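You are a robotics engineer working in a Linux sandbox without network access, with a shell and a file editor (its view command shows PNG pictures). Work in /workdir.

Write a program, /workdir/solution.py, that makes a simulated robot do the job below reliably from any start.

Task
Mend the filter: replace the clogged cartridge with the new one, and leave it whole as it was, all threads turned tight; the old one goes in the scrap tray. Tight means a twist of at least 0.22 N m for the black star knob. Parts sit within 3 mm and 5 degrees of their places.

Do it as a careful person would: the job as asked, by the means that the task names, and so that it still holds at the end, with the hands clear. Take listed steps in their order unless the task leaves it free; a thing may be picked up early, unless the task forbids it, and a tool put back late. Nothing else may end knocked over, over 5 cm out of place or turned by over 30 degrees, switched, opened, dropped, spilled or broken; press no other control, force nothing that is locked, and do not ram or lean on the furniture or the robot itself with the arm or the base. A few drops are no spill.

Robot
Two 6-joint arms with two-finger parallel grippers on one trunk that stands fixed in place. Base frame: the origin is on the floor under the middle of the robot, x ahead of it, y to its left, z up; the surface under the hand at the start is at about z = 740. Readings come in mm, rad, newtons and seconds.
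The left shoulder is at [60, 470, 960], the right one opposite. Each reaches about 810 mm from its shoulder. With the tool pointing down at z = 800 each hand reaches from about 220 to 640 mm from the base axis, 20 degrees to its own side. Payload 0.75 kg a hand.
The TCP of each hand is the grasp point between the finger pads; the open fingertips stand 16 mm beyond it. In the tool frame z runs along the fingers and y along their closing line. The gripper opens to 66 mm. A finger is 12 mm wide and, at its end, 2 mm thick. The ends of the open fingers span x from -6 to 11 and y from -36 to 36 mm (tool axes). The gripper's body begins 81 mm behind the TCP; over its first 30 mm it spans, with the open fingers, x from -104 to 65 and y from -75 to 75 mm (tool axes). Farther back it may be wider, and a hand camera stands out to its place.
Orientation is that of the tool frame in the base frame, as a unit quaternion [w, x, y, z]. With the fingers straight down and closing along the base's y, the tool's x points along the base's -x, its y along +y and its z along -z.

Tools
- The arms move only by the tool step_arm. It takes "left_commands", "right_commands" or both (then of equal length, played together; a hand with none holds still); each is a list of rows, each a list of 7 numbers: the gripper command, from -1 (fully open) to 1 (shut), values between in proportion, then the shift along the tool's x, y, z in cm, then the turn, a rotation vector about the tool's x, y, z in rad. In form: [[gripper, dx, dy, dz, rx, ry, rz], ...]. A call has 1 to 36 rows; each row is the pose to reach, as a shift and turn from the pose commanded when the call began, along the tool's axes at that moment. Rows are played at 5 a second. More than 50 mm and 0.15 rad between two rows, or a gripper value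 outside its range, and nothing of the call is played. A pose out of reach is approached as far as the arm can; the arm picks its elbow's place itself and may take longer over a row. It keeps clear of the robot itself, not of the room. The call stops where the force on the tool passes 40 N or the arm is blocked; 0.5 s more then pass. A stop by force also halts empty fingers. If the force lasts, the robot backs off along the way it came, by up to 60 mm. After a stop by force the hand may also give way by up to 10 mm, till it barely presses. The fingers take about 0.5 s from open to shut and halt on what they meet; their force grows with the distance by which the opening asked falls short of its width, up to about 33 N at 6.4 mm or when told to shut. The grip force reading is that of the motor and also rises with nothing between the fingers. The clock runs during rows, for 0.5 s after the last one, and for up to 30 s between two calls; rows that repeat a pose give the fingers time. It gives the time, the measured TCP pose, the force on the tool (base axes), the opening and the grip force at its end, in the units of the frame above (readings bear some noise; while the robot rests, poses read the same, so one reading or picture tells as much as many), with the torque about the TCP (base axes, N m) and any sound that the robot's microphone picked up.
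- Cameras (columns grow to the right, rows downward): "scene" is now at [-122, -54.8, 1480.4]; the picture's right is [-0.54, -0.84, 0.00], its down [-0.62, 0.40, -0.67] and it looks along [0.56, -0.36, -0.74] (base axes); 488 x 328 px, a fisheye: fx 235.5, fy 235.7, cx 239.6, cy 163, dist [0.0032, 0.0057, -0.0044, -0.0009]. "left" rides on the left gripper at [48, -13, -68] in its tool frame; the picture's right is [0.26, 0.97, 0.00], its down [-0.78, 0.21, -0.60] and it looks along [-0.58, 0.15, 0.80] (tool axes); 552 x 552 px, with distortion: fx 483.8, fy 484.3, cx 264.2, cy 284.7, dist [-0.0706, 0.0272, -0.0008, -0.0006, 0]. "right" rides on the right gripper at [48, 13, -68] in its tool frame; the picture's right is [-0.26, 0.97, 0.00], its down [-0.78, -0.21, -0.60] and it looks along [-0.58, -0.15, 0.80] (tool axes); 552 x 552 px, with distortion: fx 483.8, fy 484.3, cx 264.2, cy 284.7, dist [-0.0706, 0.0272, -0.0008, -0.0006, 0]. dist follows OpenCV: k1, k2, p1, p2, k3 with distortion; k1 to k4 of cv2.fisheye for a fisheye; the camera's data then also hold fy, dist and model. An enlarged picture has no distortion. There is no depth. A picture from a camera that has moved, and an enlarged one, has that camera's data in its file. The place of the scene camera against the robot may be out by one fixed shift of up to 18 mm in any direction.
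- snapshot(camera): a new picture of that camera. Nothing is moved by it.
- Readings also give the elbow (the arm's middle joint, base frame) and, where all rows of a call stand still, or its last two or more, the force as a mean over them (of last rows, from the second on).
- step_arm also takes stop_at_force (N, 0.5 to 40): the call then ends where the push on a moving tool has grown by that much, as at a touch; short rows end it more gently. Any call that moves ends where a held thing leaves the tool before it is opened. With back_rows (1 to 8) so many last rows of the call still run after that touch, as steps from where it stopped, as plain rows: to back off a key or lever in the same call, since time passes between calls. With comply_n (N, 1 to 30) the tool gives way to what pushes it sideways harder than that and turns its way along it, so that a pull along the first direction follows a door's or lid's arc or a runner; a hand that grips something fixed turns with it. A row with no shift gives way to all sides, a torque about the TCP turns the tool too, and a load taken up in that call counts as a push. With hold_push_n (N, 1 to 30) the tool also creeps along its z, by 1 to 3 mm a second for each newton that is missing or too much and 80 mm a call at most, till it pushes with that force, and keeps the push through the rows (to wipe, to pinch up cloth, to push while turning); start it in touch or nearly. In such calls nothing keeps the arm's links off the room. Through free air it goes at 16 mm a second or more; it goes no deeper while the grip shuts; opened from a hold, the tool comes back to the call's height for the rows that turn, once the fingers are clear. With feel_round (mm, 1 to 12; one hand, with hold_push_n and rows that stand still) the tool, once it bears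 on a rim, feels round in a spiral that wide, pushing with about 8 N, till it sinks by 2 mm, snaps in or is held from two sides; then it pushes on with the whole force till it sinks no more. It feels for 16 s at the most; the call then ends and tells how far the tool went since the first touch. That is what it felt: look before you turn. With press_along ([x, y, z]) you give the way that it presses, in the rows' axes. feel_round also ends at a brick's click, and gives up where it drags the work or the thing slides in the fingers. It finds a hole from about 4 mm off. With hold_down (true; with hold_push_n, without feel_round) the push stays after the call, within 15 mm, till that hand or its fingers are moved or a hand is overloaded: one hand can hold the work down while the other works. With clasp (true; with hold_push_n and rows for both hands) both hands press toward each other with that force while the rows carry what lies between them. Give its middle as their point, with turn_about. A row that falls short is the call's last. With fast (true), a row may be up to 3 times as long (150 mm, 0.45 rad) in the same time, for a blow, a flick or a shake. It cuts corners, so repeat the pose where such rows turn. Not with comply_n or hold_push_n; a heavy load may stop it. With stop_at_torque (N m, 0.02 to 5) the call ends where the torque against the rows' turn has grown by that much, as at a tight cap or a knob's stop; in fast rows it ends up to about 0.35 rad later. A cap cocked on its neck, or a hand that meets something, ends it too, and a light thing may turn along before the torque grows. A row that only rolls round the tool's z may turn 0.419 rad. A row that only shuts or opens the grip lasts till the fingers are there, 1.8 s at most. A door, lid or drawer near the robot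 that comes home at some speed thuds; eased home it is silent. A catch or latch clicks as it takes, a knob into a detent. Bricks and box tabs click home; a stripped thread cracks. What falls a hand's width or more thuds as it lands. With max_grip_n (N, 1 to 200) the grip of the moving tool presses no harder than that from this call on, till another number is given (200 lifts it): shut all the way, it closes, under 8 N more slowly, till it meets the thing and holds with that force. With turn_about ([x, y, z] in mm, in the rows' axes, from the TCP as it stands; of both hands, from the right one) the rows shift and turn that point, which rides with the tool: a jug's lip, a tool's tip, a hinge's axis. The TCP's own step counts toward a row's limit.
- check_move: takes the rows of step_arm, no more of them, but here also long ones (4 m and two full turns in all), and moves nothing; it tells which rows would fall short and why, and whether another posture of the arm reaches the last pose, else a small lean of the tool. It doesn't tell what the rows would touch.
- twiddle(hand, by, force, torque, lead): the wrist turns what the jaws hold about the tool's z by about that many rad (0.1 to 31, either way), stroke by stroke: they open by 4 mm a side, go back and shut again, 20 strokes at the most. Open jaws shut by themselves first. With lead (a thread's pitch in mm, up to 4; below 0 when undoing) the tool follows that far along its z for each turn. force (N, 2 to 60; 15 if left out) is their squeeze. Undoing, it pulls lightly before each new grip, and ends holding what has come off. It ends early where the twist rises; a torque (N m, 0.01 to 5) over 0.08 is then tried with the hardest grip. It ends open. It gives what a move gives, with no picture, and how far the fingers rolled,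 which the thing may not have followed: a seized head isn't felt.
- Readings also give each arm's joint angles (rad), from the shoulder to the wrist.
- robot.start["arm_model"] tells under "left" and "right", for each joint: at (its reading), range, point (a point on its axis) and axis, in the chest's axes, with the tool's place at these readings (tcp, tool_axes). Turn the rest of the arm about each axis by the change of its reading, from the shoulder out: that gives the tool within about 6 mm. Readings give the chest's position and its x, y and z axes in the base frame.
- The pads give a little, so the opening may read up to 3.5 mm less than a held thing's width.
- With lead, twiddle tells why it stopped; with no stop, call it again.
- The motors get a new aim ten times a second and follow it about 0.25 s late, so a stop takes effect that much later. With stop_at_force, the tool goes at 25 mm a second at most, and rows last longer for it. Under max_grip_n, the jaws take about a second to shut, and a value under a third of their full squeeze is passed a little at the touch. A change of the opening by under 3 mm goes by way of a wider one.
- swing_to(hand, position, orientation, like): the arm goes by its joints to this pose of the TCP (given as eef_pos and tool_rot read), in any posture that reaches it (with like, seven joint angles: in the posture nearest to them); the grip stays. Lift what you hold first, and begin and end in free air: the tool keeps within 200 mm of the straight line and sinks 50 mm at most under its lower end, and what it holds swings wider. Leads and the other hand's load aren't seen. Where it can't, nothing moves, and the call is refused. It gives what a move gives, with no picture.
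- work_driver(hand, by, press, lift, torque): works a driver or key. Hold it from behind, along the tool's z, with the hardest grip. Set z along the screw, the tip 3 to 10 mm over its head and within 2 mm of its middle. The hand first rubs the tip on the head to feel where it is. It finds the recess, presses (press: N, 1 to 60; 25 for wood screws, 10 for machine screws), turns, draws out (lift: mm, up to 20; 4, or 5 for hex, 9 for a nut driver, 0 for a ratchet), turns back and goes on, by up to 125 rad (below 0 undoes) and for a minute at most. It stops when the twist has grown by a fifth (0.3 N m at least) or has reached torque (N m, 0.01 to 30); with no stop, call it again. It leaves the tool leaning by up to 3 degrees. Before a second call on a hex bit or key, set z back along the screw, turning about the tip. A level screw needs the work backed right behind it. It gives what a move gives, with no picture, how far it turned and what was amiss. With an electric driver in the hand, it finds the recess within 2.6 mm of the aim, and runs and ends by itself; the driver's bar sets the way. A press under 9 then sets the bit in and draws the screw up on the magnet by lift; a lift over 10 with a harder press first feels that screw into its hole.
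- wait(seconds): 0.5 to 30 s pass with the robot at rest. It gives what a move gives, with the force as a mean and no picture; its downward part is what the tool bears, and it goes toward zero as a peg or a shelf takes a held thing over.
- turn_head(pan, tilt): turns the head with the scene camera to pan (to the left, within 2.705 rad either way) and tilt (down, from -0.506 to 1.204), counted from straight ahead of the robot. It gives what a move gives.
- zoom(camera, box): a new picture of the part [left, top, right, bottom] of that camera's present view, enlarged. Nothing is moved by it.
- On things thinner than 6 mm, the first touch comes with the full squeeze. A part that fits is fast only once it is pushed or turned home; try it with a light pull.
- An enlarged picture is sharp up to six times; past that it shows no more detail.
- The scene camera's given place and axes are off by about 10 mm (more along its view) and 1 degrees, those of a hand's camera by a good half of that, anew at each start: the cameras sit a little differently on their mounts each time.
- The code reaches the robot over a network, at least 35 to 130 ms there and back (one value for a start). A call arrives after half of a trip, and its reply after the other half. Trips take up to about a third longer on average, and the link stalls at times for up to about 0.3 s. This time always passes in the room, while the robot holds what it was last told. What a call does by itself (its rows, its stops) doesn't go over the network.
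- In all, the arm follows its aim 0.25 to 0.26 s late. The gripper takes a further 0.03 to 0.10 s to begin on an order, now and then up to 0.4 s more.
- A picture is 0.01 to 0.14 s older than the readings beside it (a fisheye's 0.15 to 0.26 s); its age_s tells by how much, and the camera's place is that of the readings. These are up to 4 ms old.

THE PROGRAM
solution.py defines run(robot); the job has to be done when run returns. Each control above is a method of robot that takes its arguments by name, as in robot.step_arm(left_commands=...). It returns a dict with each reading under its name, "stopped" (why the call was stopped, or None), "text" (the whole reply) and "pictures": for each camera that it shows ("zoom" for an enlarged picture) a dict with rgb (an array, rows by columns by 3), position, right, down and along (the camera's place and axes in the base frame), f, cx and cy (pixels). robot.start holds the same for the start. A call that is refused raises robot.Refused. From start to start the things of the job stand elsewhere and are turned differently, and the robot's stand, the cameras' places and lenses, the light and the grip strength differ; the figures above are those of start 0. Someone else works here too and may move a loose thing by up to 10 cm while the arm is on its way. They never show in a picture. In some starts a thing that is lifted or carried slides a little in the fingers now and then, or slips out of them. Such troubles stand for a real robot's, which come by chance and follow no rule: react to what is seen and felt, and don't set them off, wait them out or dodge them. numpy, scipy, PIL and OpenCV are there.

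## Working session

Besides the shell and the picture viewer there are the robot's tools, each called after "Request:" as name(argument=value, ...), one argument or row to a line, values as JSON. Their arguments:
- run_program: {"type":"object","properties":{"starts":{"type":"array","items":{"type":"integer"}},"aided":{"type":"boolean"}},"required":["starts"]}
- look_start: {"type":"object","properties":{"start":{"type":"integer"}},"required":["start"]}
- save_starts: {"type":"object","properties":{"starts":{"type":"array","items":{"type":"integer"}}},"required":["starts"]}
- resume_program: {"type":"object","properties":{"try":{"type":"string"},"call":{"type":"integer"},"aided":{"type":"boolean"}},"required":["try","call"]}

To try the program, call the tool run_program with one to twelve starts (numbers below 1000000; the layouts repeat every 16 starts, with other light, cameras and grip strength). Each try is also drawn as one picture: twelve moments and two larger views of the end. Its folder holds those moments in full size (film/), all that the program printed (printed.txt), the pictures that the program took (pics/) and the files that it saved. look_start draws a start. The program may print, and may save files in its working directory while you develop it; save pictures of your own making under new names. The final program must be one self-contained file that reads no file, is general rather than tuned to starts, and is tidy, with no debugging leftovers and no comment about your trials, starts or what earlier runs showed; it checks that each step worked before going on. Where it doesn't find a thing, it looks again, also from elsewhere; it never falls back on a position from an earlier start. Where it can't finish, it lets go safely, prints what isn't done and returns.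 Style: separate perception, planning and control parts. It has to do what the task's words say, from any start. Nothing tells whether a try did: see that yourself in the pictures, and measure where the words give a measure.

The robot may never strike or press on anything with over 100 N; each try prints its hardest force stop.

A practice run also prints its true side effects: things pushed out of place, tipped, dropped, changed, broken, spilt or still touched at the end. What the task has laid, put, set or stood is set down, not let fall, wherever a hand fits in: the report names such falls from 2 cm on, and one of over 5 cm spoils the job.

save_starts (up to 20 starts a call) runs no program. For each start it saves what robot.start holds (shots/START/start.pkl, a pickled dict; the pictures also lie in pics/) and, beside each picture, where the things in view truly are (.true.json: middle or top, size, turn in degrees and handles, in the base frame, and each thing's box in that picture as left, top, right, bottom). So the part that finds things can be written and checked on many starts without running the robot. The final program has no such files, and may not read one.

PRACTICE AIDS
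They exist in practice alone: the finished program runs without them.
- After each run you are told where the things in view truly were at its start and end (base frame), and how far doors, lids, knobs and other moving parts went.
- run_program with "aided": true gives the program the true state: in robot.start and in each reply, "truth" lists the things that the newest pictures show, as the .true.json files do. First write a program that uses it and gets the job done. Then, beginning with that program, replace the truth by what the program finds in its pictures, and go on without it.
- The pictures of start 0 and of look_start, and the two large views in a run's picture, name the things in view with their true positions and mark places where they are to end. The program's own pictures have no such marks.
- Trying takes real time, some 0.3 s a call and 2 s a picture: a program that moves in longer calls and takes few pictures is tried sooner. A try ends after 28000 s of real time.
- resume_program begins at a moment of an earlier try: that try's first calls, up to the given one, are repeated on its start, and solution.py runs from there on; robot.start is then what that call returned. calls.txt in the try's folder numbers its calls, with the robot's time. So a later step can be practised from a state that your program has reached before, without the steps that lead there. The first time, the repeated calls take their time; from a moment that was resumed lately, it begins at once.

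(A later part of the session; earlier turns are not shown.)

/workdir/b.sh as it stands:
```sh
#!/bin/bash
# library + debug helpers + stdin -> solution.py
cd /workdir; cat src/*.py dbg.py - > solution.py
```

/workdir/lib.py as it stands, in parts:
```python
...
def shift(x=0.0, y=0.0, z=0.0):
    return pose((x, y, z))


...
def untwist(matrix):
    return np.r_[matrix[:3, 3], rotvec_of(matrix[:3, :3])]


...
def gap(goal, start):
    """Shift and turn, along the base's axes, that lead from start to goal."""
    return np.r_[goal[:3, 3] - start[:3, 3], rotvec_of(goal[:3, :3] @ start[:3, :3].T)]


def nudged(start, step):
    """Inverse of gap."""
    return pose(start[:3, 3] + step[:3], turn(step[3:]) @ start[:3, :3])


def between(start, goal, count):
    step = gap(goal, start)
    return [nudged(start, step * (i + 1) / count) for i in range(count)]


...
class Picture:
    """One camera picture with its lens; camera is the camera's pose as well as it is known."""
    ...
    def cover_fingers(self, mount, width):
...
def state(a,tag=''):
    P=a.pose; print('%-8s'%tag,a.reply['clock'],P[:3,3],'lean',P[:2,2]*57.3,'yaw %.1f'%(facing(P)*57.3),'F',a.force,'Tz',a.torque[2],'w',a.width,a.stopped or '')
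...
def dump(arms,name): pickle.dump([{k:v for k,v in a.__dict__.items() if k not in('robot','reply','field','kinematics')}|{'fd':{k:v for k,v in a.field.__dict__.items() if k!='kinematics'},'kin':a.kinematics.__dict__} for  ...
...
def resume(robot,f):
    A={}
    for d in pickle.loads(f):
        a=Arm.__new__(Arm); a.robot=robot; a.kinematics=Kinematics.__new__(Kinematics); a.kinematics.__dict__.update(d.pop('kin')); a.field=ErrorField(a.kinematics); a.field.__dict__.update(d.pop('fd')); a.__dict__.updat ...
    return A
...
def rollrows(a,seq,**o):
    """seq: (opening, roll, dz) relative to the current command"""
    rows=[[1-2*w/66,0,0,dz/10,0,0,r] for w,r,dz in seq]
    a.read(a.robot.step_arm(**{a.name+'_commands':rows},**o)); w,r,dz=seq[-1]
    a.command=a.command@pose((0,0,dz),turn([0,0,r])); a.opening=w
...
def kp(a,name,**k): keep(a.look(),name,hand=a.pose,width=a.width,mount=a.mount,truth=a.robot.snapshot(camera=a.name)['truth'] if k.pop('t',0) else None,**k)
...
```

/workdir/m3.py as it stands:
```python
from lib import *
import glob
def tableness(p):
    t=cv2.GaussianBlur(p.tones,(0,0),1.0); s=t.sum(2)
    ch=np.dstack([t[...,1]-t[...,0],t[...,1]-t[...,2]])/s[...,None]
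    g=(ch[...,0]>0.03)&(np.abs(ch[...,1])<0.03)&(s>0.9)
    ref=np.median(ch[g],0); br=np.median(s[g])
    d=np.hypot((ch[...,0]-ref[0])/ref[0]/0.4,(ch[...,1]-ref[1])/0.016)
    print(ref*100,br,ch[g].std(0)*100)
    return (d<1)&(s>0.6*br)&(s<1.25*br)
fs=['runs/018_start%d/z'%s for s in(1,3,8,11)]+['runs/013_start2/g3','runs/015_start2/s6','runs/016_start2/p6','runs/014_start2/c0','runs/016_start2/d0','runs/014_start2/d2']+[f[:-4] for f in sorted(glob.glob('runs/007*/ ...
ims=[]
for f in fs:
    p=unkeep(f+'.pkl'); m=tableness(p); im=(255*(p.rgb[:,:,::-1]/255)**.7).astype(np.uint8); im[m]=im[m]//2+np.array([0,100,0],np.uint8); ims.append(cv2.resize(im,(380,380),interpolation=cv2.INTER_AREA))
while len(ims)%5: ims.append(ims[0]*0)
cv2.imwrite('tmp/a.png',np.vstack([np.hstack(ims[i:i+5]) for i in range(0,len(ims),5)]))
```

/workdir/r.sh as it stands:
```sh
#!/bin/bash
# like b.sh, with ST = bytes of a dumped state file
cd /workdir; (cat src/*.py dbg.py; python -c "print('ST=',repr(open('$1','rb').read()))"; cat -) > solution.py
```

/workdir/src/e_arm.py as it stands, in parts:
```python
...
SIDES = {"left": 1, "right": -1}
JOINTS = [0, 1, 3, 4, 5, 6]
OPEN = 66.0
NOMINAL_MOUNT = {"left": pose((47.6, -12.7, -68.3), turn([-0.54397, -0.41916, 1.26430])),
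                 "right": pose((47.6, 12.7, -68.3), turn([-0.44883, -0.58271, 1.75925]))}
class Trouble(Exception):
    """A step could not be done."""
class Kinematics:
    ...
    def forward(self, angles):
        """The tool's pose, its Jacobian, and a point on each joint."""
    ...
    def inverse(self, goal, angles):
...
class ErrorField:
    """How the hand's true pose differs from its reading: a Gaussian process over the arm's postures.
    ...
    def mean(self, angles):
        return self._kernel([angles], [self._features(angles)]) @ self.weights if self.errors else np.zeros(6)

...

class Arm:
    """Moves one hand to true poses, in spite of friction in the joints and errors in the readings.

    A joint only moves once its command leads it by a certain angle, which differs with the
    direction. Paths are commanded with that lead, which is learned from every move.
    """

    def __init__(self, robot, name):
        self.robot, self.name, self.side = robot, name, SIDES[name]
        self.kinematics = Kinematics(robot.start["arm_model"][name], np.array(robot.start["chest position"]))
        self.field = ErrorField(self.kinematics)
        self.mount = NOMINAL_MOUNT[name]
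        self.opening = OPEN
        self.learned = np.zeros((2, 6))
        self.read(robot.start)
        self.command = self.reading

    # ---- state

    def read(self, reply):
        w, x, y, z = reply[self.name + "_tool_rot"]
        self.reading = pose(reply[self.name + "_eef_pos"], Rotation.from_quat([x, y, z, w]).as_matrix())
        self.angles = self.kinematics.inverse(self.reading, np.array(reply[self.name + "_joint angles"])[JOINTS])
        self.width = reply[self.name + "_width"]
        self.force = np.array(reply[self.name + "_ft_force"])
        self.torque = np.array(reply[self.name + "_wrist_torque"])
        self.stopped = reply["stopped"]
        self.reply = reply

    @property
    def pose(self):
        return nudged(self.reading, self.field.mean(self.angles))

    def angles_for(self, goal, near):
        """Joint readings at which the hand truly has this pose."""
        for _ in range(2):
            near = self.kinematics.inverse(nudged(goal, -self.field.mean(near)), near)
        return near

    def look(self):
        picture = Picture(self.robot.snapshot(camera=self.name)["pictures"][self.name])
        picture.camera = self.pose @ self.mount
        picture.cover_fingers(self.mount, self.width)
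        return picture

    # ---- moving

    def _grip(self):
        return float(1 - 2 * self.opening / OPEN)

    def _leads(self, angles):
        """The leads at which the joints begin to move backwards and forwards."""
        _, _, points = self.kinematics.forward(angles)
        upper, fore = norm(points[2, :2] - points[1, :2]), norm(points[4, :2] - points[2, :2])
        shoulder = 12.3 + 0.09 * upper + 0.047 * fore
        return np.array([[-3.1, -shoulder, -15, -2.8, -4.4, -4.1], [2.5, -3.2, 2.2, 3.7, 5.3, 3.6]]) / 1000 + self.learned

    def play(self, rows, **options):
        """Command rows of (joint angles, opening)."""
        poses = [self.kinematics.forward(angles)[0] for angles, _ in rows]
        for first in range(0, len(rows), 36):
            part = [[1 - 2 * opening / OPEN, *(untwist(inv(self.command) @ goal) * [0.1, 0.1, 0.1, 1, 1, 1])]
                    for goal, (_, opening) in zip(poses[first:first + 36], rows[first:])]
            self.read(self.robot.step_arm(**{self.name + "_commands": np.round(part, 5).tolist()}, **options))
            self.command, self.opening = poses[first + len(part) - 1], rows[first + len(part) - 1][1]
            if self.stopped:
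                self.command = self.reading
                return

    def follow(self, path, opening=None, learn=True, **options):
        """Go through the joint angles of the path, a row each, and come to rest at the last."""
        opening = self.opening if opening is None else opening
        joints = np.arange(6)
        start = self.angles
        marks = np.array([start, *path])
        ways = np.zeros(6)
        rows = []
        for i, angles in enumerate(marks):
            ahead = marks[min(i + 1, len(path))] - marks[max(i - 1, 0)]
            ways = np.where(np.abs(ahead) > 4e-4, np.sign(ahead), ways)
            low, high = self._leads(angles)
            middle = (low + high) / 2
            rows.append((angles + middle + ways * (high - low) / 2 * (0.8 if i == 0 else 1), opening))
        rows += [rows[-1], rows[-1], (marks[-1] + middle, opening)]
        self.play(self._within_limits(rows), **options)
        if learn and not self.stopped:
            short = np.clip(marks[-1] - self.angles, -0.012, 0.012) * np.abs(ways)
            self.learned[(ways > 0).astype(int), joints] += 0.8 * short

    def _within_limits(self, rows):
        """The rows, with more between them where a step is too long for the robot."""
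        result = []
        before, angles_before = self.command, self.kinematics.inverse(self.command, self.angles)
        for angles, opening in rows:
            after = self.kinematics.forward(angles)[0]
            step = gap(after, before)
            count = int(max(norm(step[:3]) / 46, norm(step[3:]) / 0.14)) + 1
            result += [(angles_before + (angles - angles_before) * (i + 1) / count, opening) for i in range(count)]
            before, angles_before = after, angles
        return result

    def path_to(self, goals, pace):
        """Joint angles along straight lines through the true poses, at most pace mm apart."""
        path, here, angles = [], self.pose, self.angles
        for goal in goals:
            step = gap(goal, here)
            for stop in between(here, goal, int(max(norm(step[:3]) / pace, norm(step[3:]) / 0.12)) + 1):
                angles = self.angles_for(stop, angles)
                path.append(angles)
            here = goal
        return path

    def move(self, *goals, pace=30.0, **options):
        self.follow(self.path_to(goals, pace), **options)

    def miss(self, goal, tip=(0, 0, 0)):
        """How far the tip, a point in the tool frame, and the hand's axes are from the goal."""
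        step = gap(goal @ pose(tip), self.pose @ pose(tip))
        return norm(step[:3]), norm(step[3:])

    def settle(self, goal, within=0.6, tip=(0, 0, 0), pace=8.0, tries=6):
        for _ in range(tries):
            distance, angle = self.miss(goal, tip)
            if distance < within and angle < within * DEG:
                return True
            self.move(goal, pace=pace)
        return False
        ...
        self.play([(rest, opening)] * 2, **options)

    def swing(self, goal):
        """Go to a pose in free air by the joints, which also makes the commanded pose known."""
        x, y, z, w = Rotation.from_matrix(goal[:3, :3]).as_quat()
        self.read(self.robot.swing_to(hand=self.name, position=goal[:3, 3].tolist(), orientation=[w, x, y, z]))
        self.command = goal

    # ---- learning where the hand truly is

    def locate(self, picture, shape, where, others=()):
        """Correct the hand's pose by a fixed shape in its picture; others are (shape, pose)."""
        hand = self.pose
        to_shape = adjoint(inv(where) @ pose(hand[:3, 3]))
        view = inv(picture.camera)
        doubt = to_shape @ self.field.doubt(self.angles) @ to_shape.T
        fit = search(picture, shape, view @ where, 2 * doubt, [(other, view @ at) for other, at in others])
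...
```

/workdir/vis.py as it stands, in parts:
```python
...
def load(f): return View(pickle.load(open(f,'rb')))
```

View /workdir/tmp/a.png

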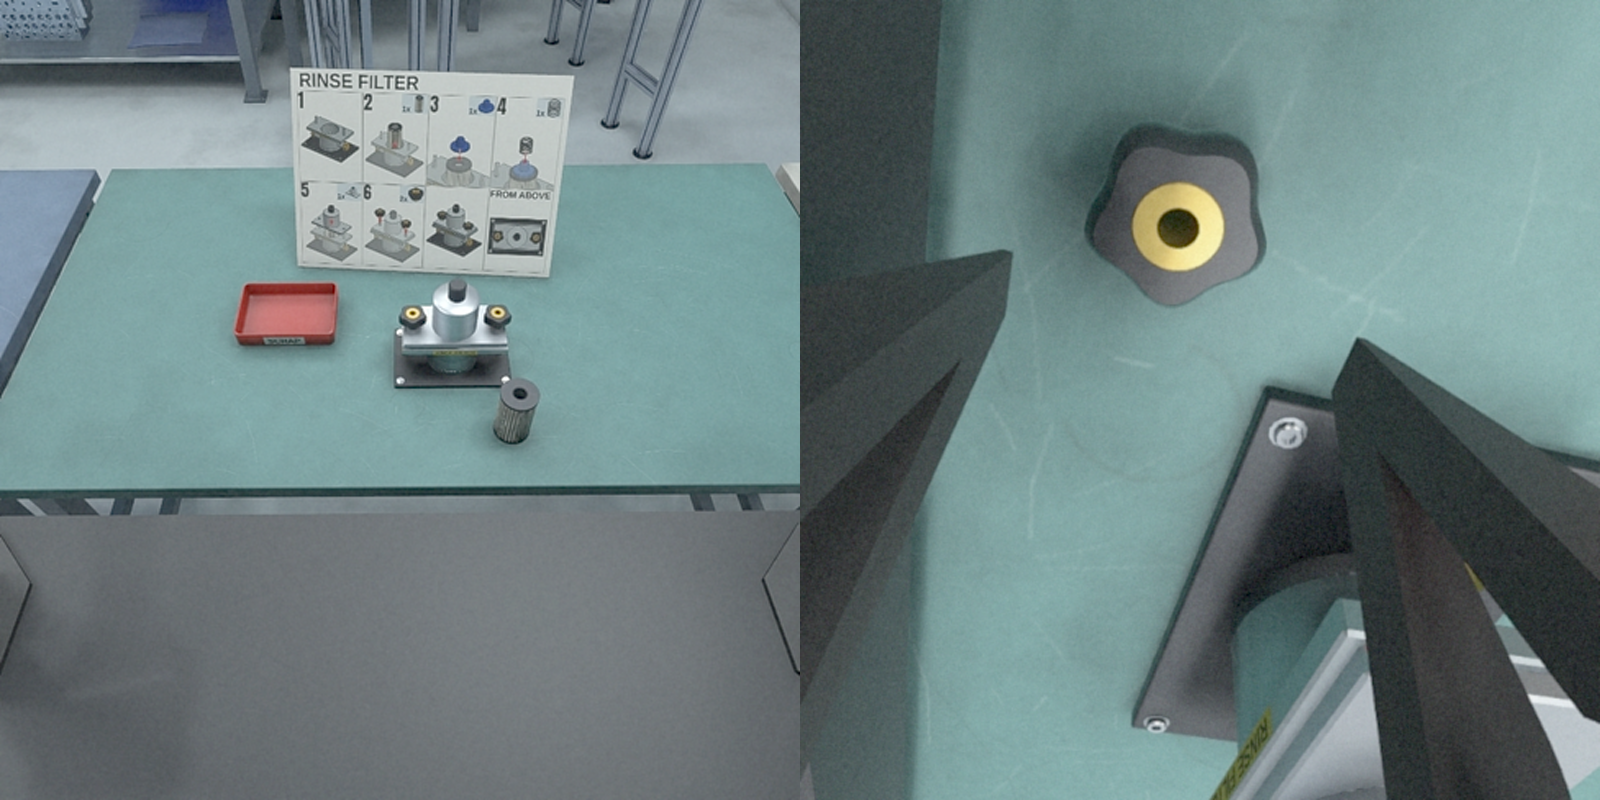

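```bash
cd /workdir; ls runs/007_start9 | head -30 | tr '\n' ' '; sed -i "s|+\[f\[:-4\] for f in sorted.*|+['runs/013_start2/h0','runs/005_start9/'+sorted(glob.glob('runs/005_start9/*.pkl'))[3].split('/')[-1][:-4]][:1]|" m3.py; python m3.py >/dev/null
```

```text
calls.txt film film.png log.pkl pics printed.txt solution.py 
```

View /workdir/tmp/a.png

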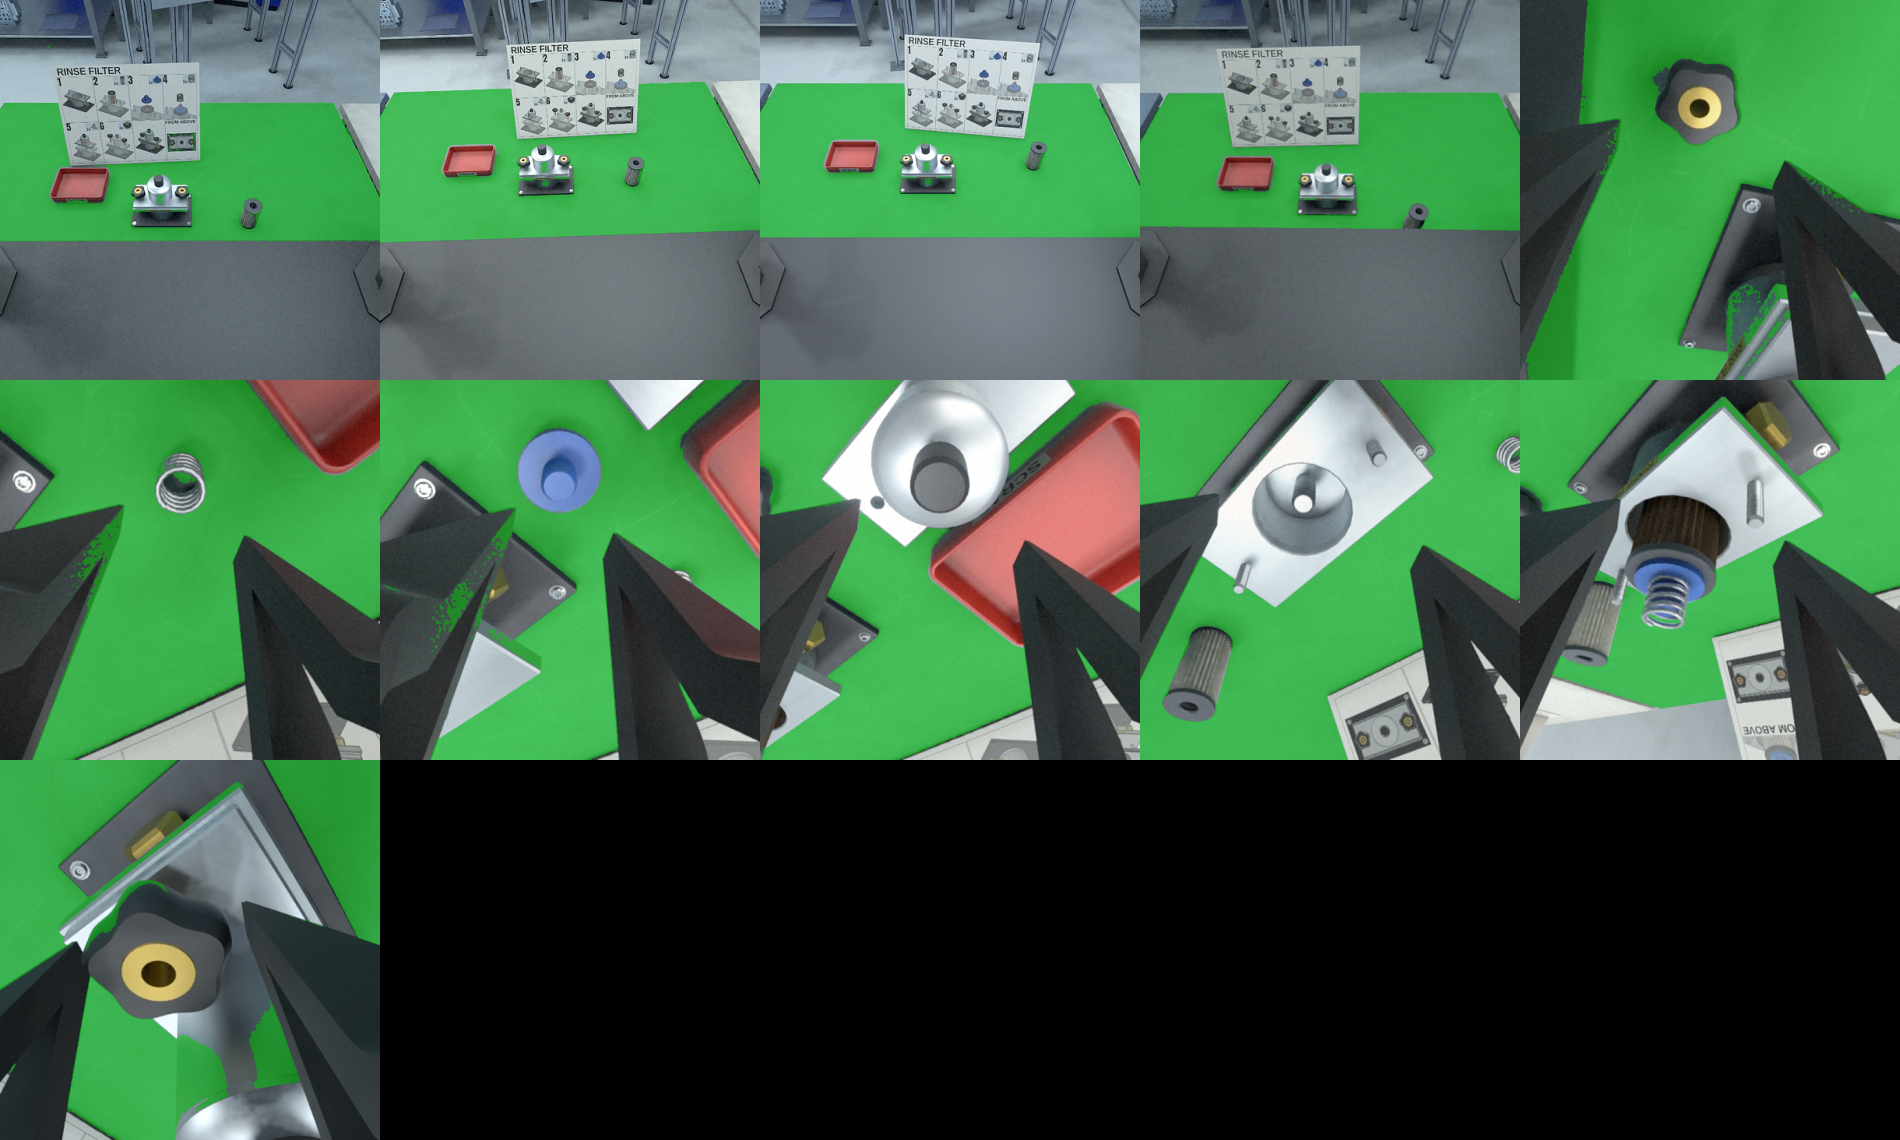

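```bash
cd /workdir; python - <<'EOF'
s=open('src/e_arm.py').read()
a=s.index('class Arm:'); b=s.index('    # ---- learning where the hand truly is')
s=s[:a]+'''class Arm:
    """Moves one hand to true poses, in spite of friction in the joints and errors in the readings.

    A joint only moves once its command leads it by a certain angle, which differs with the
    direction and the load. Paths are commanded with that lead.
    """

    STIFFNESS = np.array([43, 265, 227, 10.4, 37, 10.4]) * 1000

    def __init__(self, robot, name):
        self.robot, self.name, self.side = robot, name, SIDES[name]
        self.kinematics = Kinematics(robot.start["arm_model"][name], np.array(robot.start["chest position"]))
        self.field = ErrorField(self.kinematics)
        self.mount = NOMINAL_MOUNT[name]
        self.opening = OPEN
        self.load = 0.0
        self.read(robot.start)
        self.command = self.reading
        self.in_step = False

    # ---- state

    def read(self, reply):
        w, x, y, z = reply[self.name + "_tool_rot"]
        self.reading = pose(reply[self.name + "_eef_pos"], Rotation.from_quat([x, y, z, w]).as_matrix())
        self.angles = self.kinematics.inverse(self.reading, np.array(reply[self.name + "_joint angles"])[JOINTS])
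        self.width = reply[self.name + "_width"]
        self.force = np.array(reply[self.name + "_ft_force"])
        self.torque = np.array(reply[self.name + "_wrist_torque"])
        self.stopped = reply["stopped"]
        self.reply = reply

    @property
    def pose(self):
        return nudged(self.reading, self.field.mean(self.angles))

    def angles_for(self, goal, near):
        """Joint readings at which the hand truly has this pose."""
        for _ in range(2):
            aim = nudged(goal, -self.field.mean(near))
            near = self.kinematics.inverse(aim, near)
        low, high = self.kinematics.limits.T
        if norm(gap(aim, self.kinematics.forward(near)[0])) > 1 or (near < low).any() or (near > high).any():
            raise Trouble(f"the {self.name} arm cannot reach {np.round(goal[:3, 3])}")
        return near

    def look(self):
        reply = self.robot.snapshot(camera=self.name)
        self.read(reply)
        picture = Picture(reply["pictures"][self.name])
        picture.camera = self.pose @ self.mount
        picture.cover_fingers(self.mount, self.width)
        return picture

    # ---- moving

    def _leads(self, angles, push=0.0):
        """The leads at which the joints begin to move backwards and forwards; push is downward, in N."""
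        _, jacobian, points = self.kinematics.forward(angles)
        upper, fore = norm(points[2, :2] - points[1, :2]), norm(points[4, :2] - points[2, :2])
        shoulder = 12.3 + 0.09 * upper + 0.047 * fore
        leads = np.array([[-3.1, -shoulder, -15, -2.8, -4.4, -4.1], [2.5, -3.2, 2.2, 3.7, 5.3, 3.6]]) / 1000
        give = jacobian[2] / self.STIFFNESS
        return leads + give * (self.load - push) + np.outer([-0.4, 0.4], np.abs(give) * self.load)

    def send(self, rows, **options):
        """Command rows of (pose as it would be read, opening)."""
        for first in range(0, len(rows), 36):
            part = rows[first:first + 36]
            steps = [[1 - 2 * opening / OPEN, *(untwist(inv(self.command) @ goal) * [0.1, 0.1, 0.1, 1, 1, 1])]
                     for goal, opening in part]
            self.read(self.robot.step_arm(**{self.name + "_commands": np.round(steps, 5).tolist()}, **options))
            self.command, self.opening = part[-1]
            if self.stopped:
                self.command, self.in_step = self.reading, False
                return

    def rows_along(self, start, path, openings, push=0.0):
        """Rows that lead the joints from start through the angles of the path."""
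        marks = np.array([start, *path])
        ways = np.zeros(6)
        rows = []
        for i, (angles, opening) in enumerate(zip(marks, [self.opening, *openings])):
            ahead = marks[min(i + 1, len(path))] - marks[max(i - 1, 0)]
            ways = np.where(np.abs(ahead) > 4e-4, np.sign(ahead), ways)
            low, high = self._leads(angles, push * i / len(path))
            rows.append(((low + high) / 2 + ways * (high - low) / 2 * (0.8 if i == 0 else 1) + angles, opening))
        rows += [rows[-1], rows[-1], ((low + high) / 2 + angles, opening)]
        result, before = [], self.command
        for angles, opening in rows:
            goal = self.kinematics.forward(angles)[0]
            step = gap(goal, before)
            count = int(max(norm(step[:3]) / 48, norm(step[3:]) / 0.146)) + 1
            result += [(stop, opening) for stop in between(before, goal, count)]
            before = goal
        return result

    def move(self, *goals, pace=30.0, opening=None, push=0.0, **options):
        """Go along straight lines through the true poses, at most pace mm a row."""
        path, here, angles = [], self.pose, self.angles
        for goal in goals:
            step = gap(goal, here)
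            for stop in between(here, goal, int(max(norm(step[:3]) / pace, norm(step[3:]) / 0.125)) + 1):
                angles = self.angles_for(stop, angles)
                path.append(angles)
            here = goal
        openings = [self.opening if opening is None else opening] * len(path)
        self.send(self.rows_along(self.angles, path, openings, push), **options)

    def set_opening(self, opening, **options):
        self.send([(self.command, opening)] * 2, **options)

    def swing(self, goal):
        """Go to a pose in free air by the joints, which also makes the commanded pose known."""
        x, y, z, w = Rotation.from_matrix(goal[:3, :3]).as_quat()
        self.read(self.robot.swing_to(hand=self.name, position=goal[:3, 3].tolist(), orientation=[w, x, y, z]))
        self.command, self.in_step = goal, True

'''+s[b:]
open('src/e_arm.py','w').write(s)
EOF
./r.sh runs/012_start2/st0.pkl <<'EOF'
def kt(a): return [(t['centre'],t['yaw'],t['tilt'],t['foot_top_z']) for t in a.reply['truth'] if 'knob' in t['name'] and t['centre'][1]>20]
def lag(a): return untwist(inv(a.reading)@a.command)*[1,1,1,1000,1000,1000]
def run(robot):
    A=resume(robot,ST); a=A['left']; a.load=0; f=np.array([315,20,740.]); F=pose(f)
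    rollrows(a,[(45,-.4,0),(0,-.4,0),(0,-.4,0)]); state(a); P=a.pose
    a.move(shift(z=25)@P,pace=5); state(a)
    for off in [(0,0),(.7,0),(0,.7),(1.4,0),(0,-1.4),(-2,0),(0,2),(2.8,0),(0,-2.8),(0,0)]:
        a.move(shift(*off,20)@P,pace=5); a.move(shift(*off,12.5)@P,pace=4); e0=gap(a.pose,P)[:3]
        a.move(shift(*off,6.5)@P,pace=2,push=1.5); e1=gap(a.pose,P)[:3]; print(off,e0,e1,kt(a),a.stopped)
        kp(a,'n%d_%d'%(off[0]*10,off[1]*10))
    a.move(P,pace=2,push=1.5); state(a); print(kt(a))
    a.set_opening(45); a.move(shift(z=-2)@P); rollrows(a,[(45,-.4,0)]); state(a); print(kt(a)); dump(A.values(),'st0.pkl')
    v=[(0,0),(0,.4),(0,.8),(0,.8),(45,.8),(45,.4),(45,0)]
    for i in range(14):
        t=a.reply['clock']
        rollrows(a,[(w,r,.155*(k+(j>3))) for k in range(5) for j,(w,r) in enumerate(v)],stop_at_torque=0.2); state(a); print(kt(a),a.reply['clock']-t)
        dump(A.values(),'st%d.pkl'%(i+1))
        if a.stopped: print(a.reply['text'].split('right_eef')[0],a.reply['text'][-300:]); break
EOF
```

```text
(no output)
```

Request:
resume_program(
  try="012_start2",
  call=52,
  aided=true,
)

```text
start 2: the program crashed; ended at 201 s after 6 calls; force stops 0; side effects: fl knob0 is still touched; picture: runs/019_start2/film.png
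truly, at the start (base frame, mm): cartridge middle [370.0, -196.0, 782.0], turned -43.0 degrees; filter hood middle [315.0, 20.0, 853.0], turned -90.0 degrees; black star knob middle [315.0, 78.0, 830.0], turned -90.0 degrees; black star knob middle [315.0, -38.0, 830.0], turned -90.0 degrees; scrap top [395.0, 270.0, 744.0], turned -90.0 degrees; scrap tray middle [395.0, 270.0, 755.0], turned -90.0 degrees; leaflet middle [650.0, 29.0, 873.0], turned -96.0 degrees
truly, at the end (base frame, mm): cartridge middle [370.0, -196.0, 782.0], turned -43.0 degrees; filter hood middle [315.0, 20.0, 853.0], turned -90.0 degrees; black star knob middle [314.0, 79.0, 842.0], turned -64.0 degrees; black star knob middle [315.0, -38.0, 830.0], turned -90.0 degrees; scrap top [395.0, 270.0, 744.0], turned -90.0 degrees; scrap tray middle [395.0, 270.0, 755.0], turned -90.0 degrees; leaflet middle [650.0, 29.0, 873.0], turned -96.0 degrees
         192.3 [315.19  77.81 852.96] lean [ 0.19 -0.17] yaw -90.3 F [ 0.  -0.6 -0.1] Tz 0.02 w 36.9 
         195.0 [314.82  78.08 876.07] lean [ 0.07 -0.14] yaw -90.2 F [ 1.3 -2.9 -0.7] Tz -0.01 w 36.9 
(0, 0) [-0.29  0.32 11.21] [-0.57  0.49  4.8 ] [([314.0, 79.0, 842.0], -64.0, 0, [830.0, 854.0])] None
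Traceback (most recent call last):
  File "solution.py", line 752, in run
    kp(a,'n%d_%d'%(off[0]*10,off[1]*10))
    ~~^^^^^^^^^^^^^^^^^^^^^^^^^^^^^^^^^^
  File "solution.py", line 734, in kp
    def kp(a,name,**k): keep(a.look(),name,hand=a.pose,width=a.width,mount=a.mount,truth=a.robot.snapshot(camera=a.name)['truth'] if k.pop('t',0) else None,**k)
                             ~~~~~~^^
  File "solution.py", line 604, in look
    self.read(reply)
    ~~~~~~~~~^^^^^^^
  File "solution.py", line 579, in read
    w, x, y, z = reply[self.name + "_tool_rot"]
                 ~~~~~^^^^^^^^^^^^^^^^^^^^^^^^^
KeyError: 'left_tool_rot'
```

```bash
cd /workdir; head -24 runs/019*/printed.txt; tail -4 runs/019*/calls.txt
```

```text
         192.3 [315.19  77.81 852.96] lean [ 0.19 -0.17] yaw -90.3 F [ 0.  -0.6 -0.1] Tz 0.02 w 36.9 
         195.0 [314.82  78.08 876.07] lean [ 0.07 -0.14] yaw -90.2 F [ 1.3 -2.9 -0.7] Tz -0.01 w 36.9 
(0, 0) [-0.29  0.32 11.21] [-0.57  0.49  4.8 ] [([314.0, 79.0, 842.0], -64.0, 0, [830.0, 854.0])] None
Traceback (most recent call last):
  File "solution.py", line 752, in run
    kp(a,'n%d_%d'%(off[0]*10,off[1]*10))
    ~~^^^^^^^^^^^^^^^^^^^^^^^^^^^^^^^^^^
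  File "solution.py", line 734, in kp
    def kp(a,name,**k): keep(a.look(),name,hand=a.pose,width=a.width,mount=a.mount,truth=a.robot.snapshot(camera=a.name)['truth'] if k.pop('t',0) else None,**k)
                             ~~~~~~^^
  File "solution.py", line 604, in look
    self.read(reply)
    ~~~~~~~~~^^^^^^^
  File "solution.py", line 579, in read
    w, x, y, z = reply[self.name + "_tool_rot"]
                 ~~~~~^^^^^^^^^^^^^^^^^^^^^^^^^
KeyError: 'left_tool_rot'
55 196.6 s step_arm
56 198.4 s step_arm
57 200.5 s step_arm
58 200.6 s snapshot
```

```bash
cd /workdir; python - <<'EOF'
for f in('src/e_arm.py','solution.py'):
    s=open(f).read()
    s=s.replace('''        reply = self.robot.snapshot(camera=self.name)
        self.read(reply)
        picture = Picture(reply["pictures"][self.name])
''','''        picture = Picture(self.robot.snapshot(camera=self.name)["pictures"][self.name])
''')
    open(f,'w').write(s)
EOF
```

```text
(no output)
```

Request:
resume_program(
  try="012_start2",
  call=52,
  aided=true,
)

```text
start 2: the program ran to its end; ended at 376 s after 57 calls; force stops 0; side effects: fl knob0 is still touched; picture: runs/020_start2/film.png
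truly, at the start (base frame, mm): cartridge middle [370.0, -196.0, 782.0], turned -43.0 degrees; filter hood middle [315.0, 20.0, 853.0], turned -90.0 degrees; black star knob middle [315.0, 78.0, 830.0], turned -90.0 degrees; black star knob middle [315.0, -38.0, 830.0], turned -90.0 degrees; scrap top [395.0, 270.0, 744.0], turned -90.0 degrees; scrap tray middle [395.0, 270.0, 755.0], turned -90.0 degrees; leaflet middle [650.0, 29.0, 873.0], turned -96.0 degrees
truly, at the end (base frame, mm): cartridge middle [370.0, -196.0, 782.0], turned -43.0 degrees; filter hood middle [315.0, 20.0, 853.0], turned -90.0 degrees; black star knob middle [315.0, 78.0, 830.0], turned -92.0 degrees; black star knob middle [315.0, -38.0, 830.0], turned -90.0 degrees; scrap top [395.0, 270.0, 744.0], turned -90.0 degrees; scrap tray middle [395.0, 270.0, 755.0], turned -90.0 degrees; leaflet middle [650.0, 29.0, 873.0], turned -96.0 degrees
 F [ 1.  -2.  -0.2] Tz -0.01 w 45.0 
[([315.0, 78.0, 836.0], 81.0, 0, [825.0, 848.0])] 11.0
         284.9 [314.81  78.23 850.49] lean [ 0.33 -0.17] yaw -67.5 F [-0.3  1.4 -0.3] Tz 0.02 w 45.3 
[([315.0, 78.0, 836.0], -128.0, 0, [824.0, 847.0])] 10.5
         296.4 [315.29  77.93 850.37] lean [ 0.35 -0.33] yaw -67.7 F [-0.3  0.7 -0.6] Tz -0.02 w 45.3 
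[([315.0, 78.0, 835.0], 11.0, 0, [823.0, 847.0])] 11.5
         307.7 [315.5   77.93 849.98] lean [ 0.42 -0.24] yaw -67.9 F [ 0.5  1.3 -0.5] Tz 0.01 w 45.3 
[([315.0, 78.0, 834.0], 157.0, 0, [823.0, 846.0])] 11.300000000000011
         318.9 [315.69  78.03 849.48] lean [ 0.41 -0.24] yaw -68.0 F [0.3 0.  0.4] Tz -0.05 w 45.0 
[([315.0, 78.0, 833.0], -62.0, 0, [822.0, 845.0])] 11.199999999999989
         330.0 [315.36  77.72 848.75] lean [ 0.37 -0.5 ] yaw -67.9 F [-0.7  0.   1.3] Tz 0.03 w 45.3 
[([315.0, 78.0, 833.0], 84.0, 0, [821.0, 844.0])] 11.100000000000023
         340.6 [315.65  77.41 848.25] lean [ 0.46 -0.56] yaw -68.0 F [-0.7 -0.3  0.3] Tz -0.01 w 45.3 
[([315.0, 78.0, 832.0], -126.0, 0, [820.0, 844.0])] 10.600000000000023
         351.8 [315.18  77.61 847.58] lean [ 0.51 -0.31] yaw -67.8 F [-0.3 -0.3 -0.3] Tz 0.02 w 45.3 
[([315.0, 78.0, 831.0], 15.0, 0, [820.0, 843.0])] 11.199999999999989
         362.9 [315.04  77.21 846.85] lean [ 0.37 -0.5 ] yaw -68.0 F [-0.2  0.4 -0.4] Tz 0.01 w 45.3 
[([315.0, 78.0, 830.0], 163.0, 0, [819.0, 842.0])] 11.099999999999966
         374.3 [315.54  77.61 845.96] lean [ 0.43 -0.41] yaw -68.3 F [-0.5  1.   1.1] Tz -0.06 w 45.3 
[([315.0, 78.0, 830.0], -59.0, 0, [818.0, 841.0])] 11.400000000000034
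         375.9 [315.3   76.96 845.63] lean [ 0.46 -0.51] yaw -91.8 F [ 1.3 -1.9  1.7] Tz -0.58 w 35.6 stopped in row 4 (left hand): the torque grew by the amount asked; the commanded pose is now the measured one
[([315.0, 78.0, 830.0], -92.0, 0, [818.0, 841.0])] 1.599999999999966
clock: 375.9
left_eef_pos: [312.9, 74.9, 845.4]
left_tool_rot: [0.013, 0.72, 0.694, -0.015]
left_ft_force: [1.3, -1.9, 1.7]
left_wrist_torque: [0.1, 0.24, -0.58]
left_width: 35.6
left_gripper_force: 27.9
left_joint angles: [0.991, 0.52, 0.0, 1.559, 0.028, 1.033, -0.63]
left_elbow: [170.1, 302.0, 1191.0]
 ft joints allow a turn about the tool's z of: [2.443, -3.665]
chest position: [-0.0, 0.1, 960.0]
chest axes: [[1.0, 0.0, 0.0], [0.0, 1.0, 0.0], [0.0, 0.0, 1.0]]
head pan, tilt: [0.25, 1.002]
stopped in row 4 (left hand): the torque grew by the amount asked; the commanded pose is now the measured one
```

```bash
cd /workdir; head -24 runs/020*/printed.txt; tail -4 runs/020*/calls.txt
```

```text
         192.3 [315.29  77.91 852.86] lean [ 0.19 -0.17] yaw -90.2 F [-0.3 -0.6 -0.1] Tz 0.01 w 36.9 
         194.9 [314.83  78.38 875.59] lean [-0.    0.11] yaw -90.2 F [ 1.2 -2.7 -0.9] Tz -0.01 w 36.9 
(0, 0) [ 0.41  0.13 11.61] [-0.36  0.5   5.  ] [([315.0, 79.0, 842.0], -65.0, 0, [831.0, 854.0])] None
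(0.7, 0) [ 0.72 -0.25 12.7 ] [0.44 0.23 4.3 ] [([315.0, 79.0, 842.0], -65.0, 0, [830.0, 854.0])] None
(0, 0.7) [ 0.11  1.24 10.72] [-0.43  0.31  5.02] [([315.0, 79.0, 843.0], -65.0, 0, [831.0, 854.0])] None
(1.4, 0) [ 0.71  0.95 11.41] [0.53 0.54 4.  ] [([315.0, 79.0, 841.0], -65.0, 0, [830.0, 853.0])] None
(0, -1.4) [-0.19 -0.76 11.59] [-0.62 -0.09  3.64] [([314.0, 78.0, 841.0], -65.0, 0, [829.0, 853.0])] None
(-2, 0) [-2.54  1.11 12.05] [-2.3   1.4  10.21] [([313.0, 80.0, 848.0], -64.0, 1, [836.0, 859.0])] None
(0, 2) [-1.28  1.72 11.43] [-1.71  2.41 10.11] [([313.0, 81.0, 848.0], -65.0, 0, [836.0, 859.0])] None
(2.8, 0) [ 2.21  0.75 10.92] [0.41 0.54 5.37] [([315.0, 79.0, 843.0], -64.0, 0, [831.0, 855.0])] None
(0, -2.8) [-0.64 -2.17 10.33] [-0.24 -0.88  3.91] [([315.0, 77.0, 841.0], -64.0, 0, [829.0, 853.0])] None
(0, 0) [ 0.62 -0.35 11.11] [-0.32  0.02  4.92] [([314.0, 78.0, 842.0], -64.0, 1, [830.0, 854.0])] None
         259.6 [315.48  77.8  852.55] lean [ 0.27 -0.25] yaw -90.0 F [-0.9  0.  -0.4] Tz -0.03 w 36.9 
[([315.0, 78.0, 837.0], -63.0, 0, [825.0, 849.0])]
         263.4 [315.1   78.94 850.59] lean [ 0.23 -0.11] yaw -68.0 F [ 0.5 -0.2 -0.6] Tz -0.01 w 45.0 
[([315.0, 78.0, 837.0], -63.0, 0, [825.0, 849.0])]
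         274.4 [315.4   78.33 850.68] lean [ 0.32 -0.17] yaw -67.9 F [ 1.  -2.  -0.2] Tz -0.01 w 45.0 
[([315.0, 78.0, 836.0], 81.0, 0, [825.0, 848.0])] 11.0
         284.9 [314.81  78.23 850.49] lean [ 0.33 -0.17] yaw -67.5 F [-0.3  1.4 -0.3] Tz 0.02 w 45.3 
[([315.0, 78.0, 836.0], -128.0, 0, [824.0, 847.0])] 10.5
         296.4 [315.29  77.93 850.37] lean [ 0.35 -0.33] yaw -67.7 F [-0.3  0.7 -0.6] Tz -0.02 w 45.3 
[([315.0, 78.0, 835.0], 11.0, 0, [823.0, 847.0])] 11.5
         307.7 [315.5   77.93 849.98] lean [ 0.42 -0.24] yaw -67.9 F [ 0.5  1.3 -0.5] Tz 0.01 w 45.3 
[([315.0, 78.0, 834.0], 157.0, 0, [823.0, 846.0])] 11.300000000000011
106 351.8 s step_arm
107 362.9 s step_arm
108 374.3 s step_arm
109 375.9 s step_arm
```

```bash
cd /workdir && ls && wc -l src/*.py dbg.py
```

```text
an1.py
an2.py
an3.py
an4.py
an5.py
an6.py
b.sh
dbg.py
ex.py
fit1.py
fit2.py
fit3.py
fit4.py
kin.py
lib.py
lib.sh
m1.py
m2.py
m3.py
mk.sh
mont.py
pics
r.sh
runs
shots
solution.py
src
start0
t1.py
tmp
vis.py
  115 src/a_geom.py
  111 src/b_shapes.py
  233 src/c_vision.py
  229 src/e_arm.py
   51 dbg.py
  739 total
```

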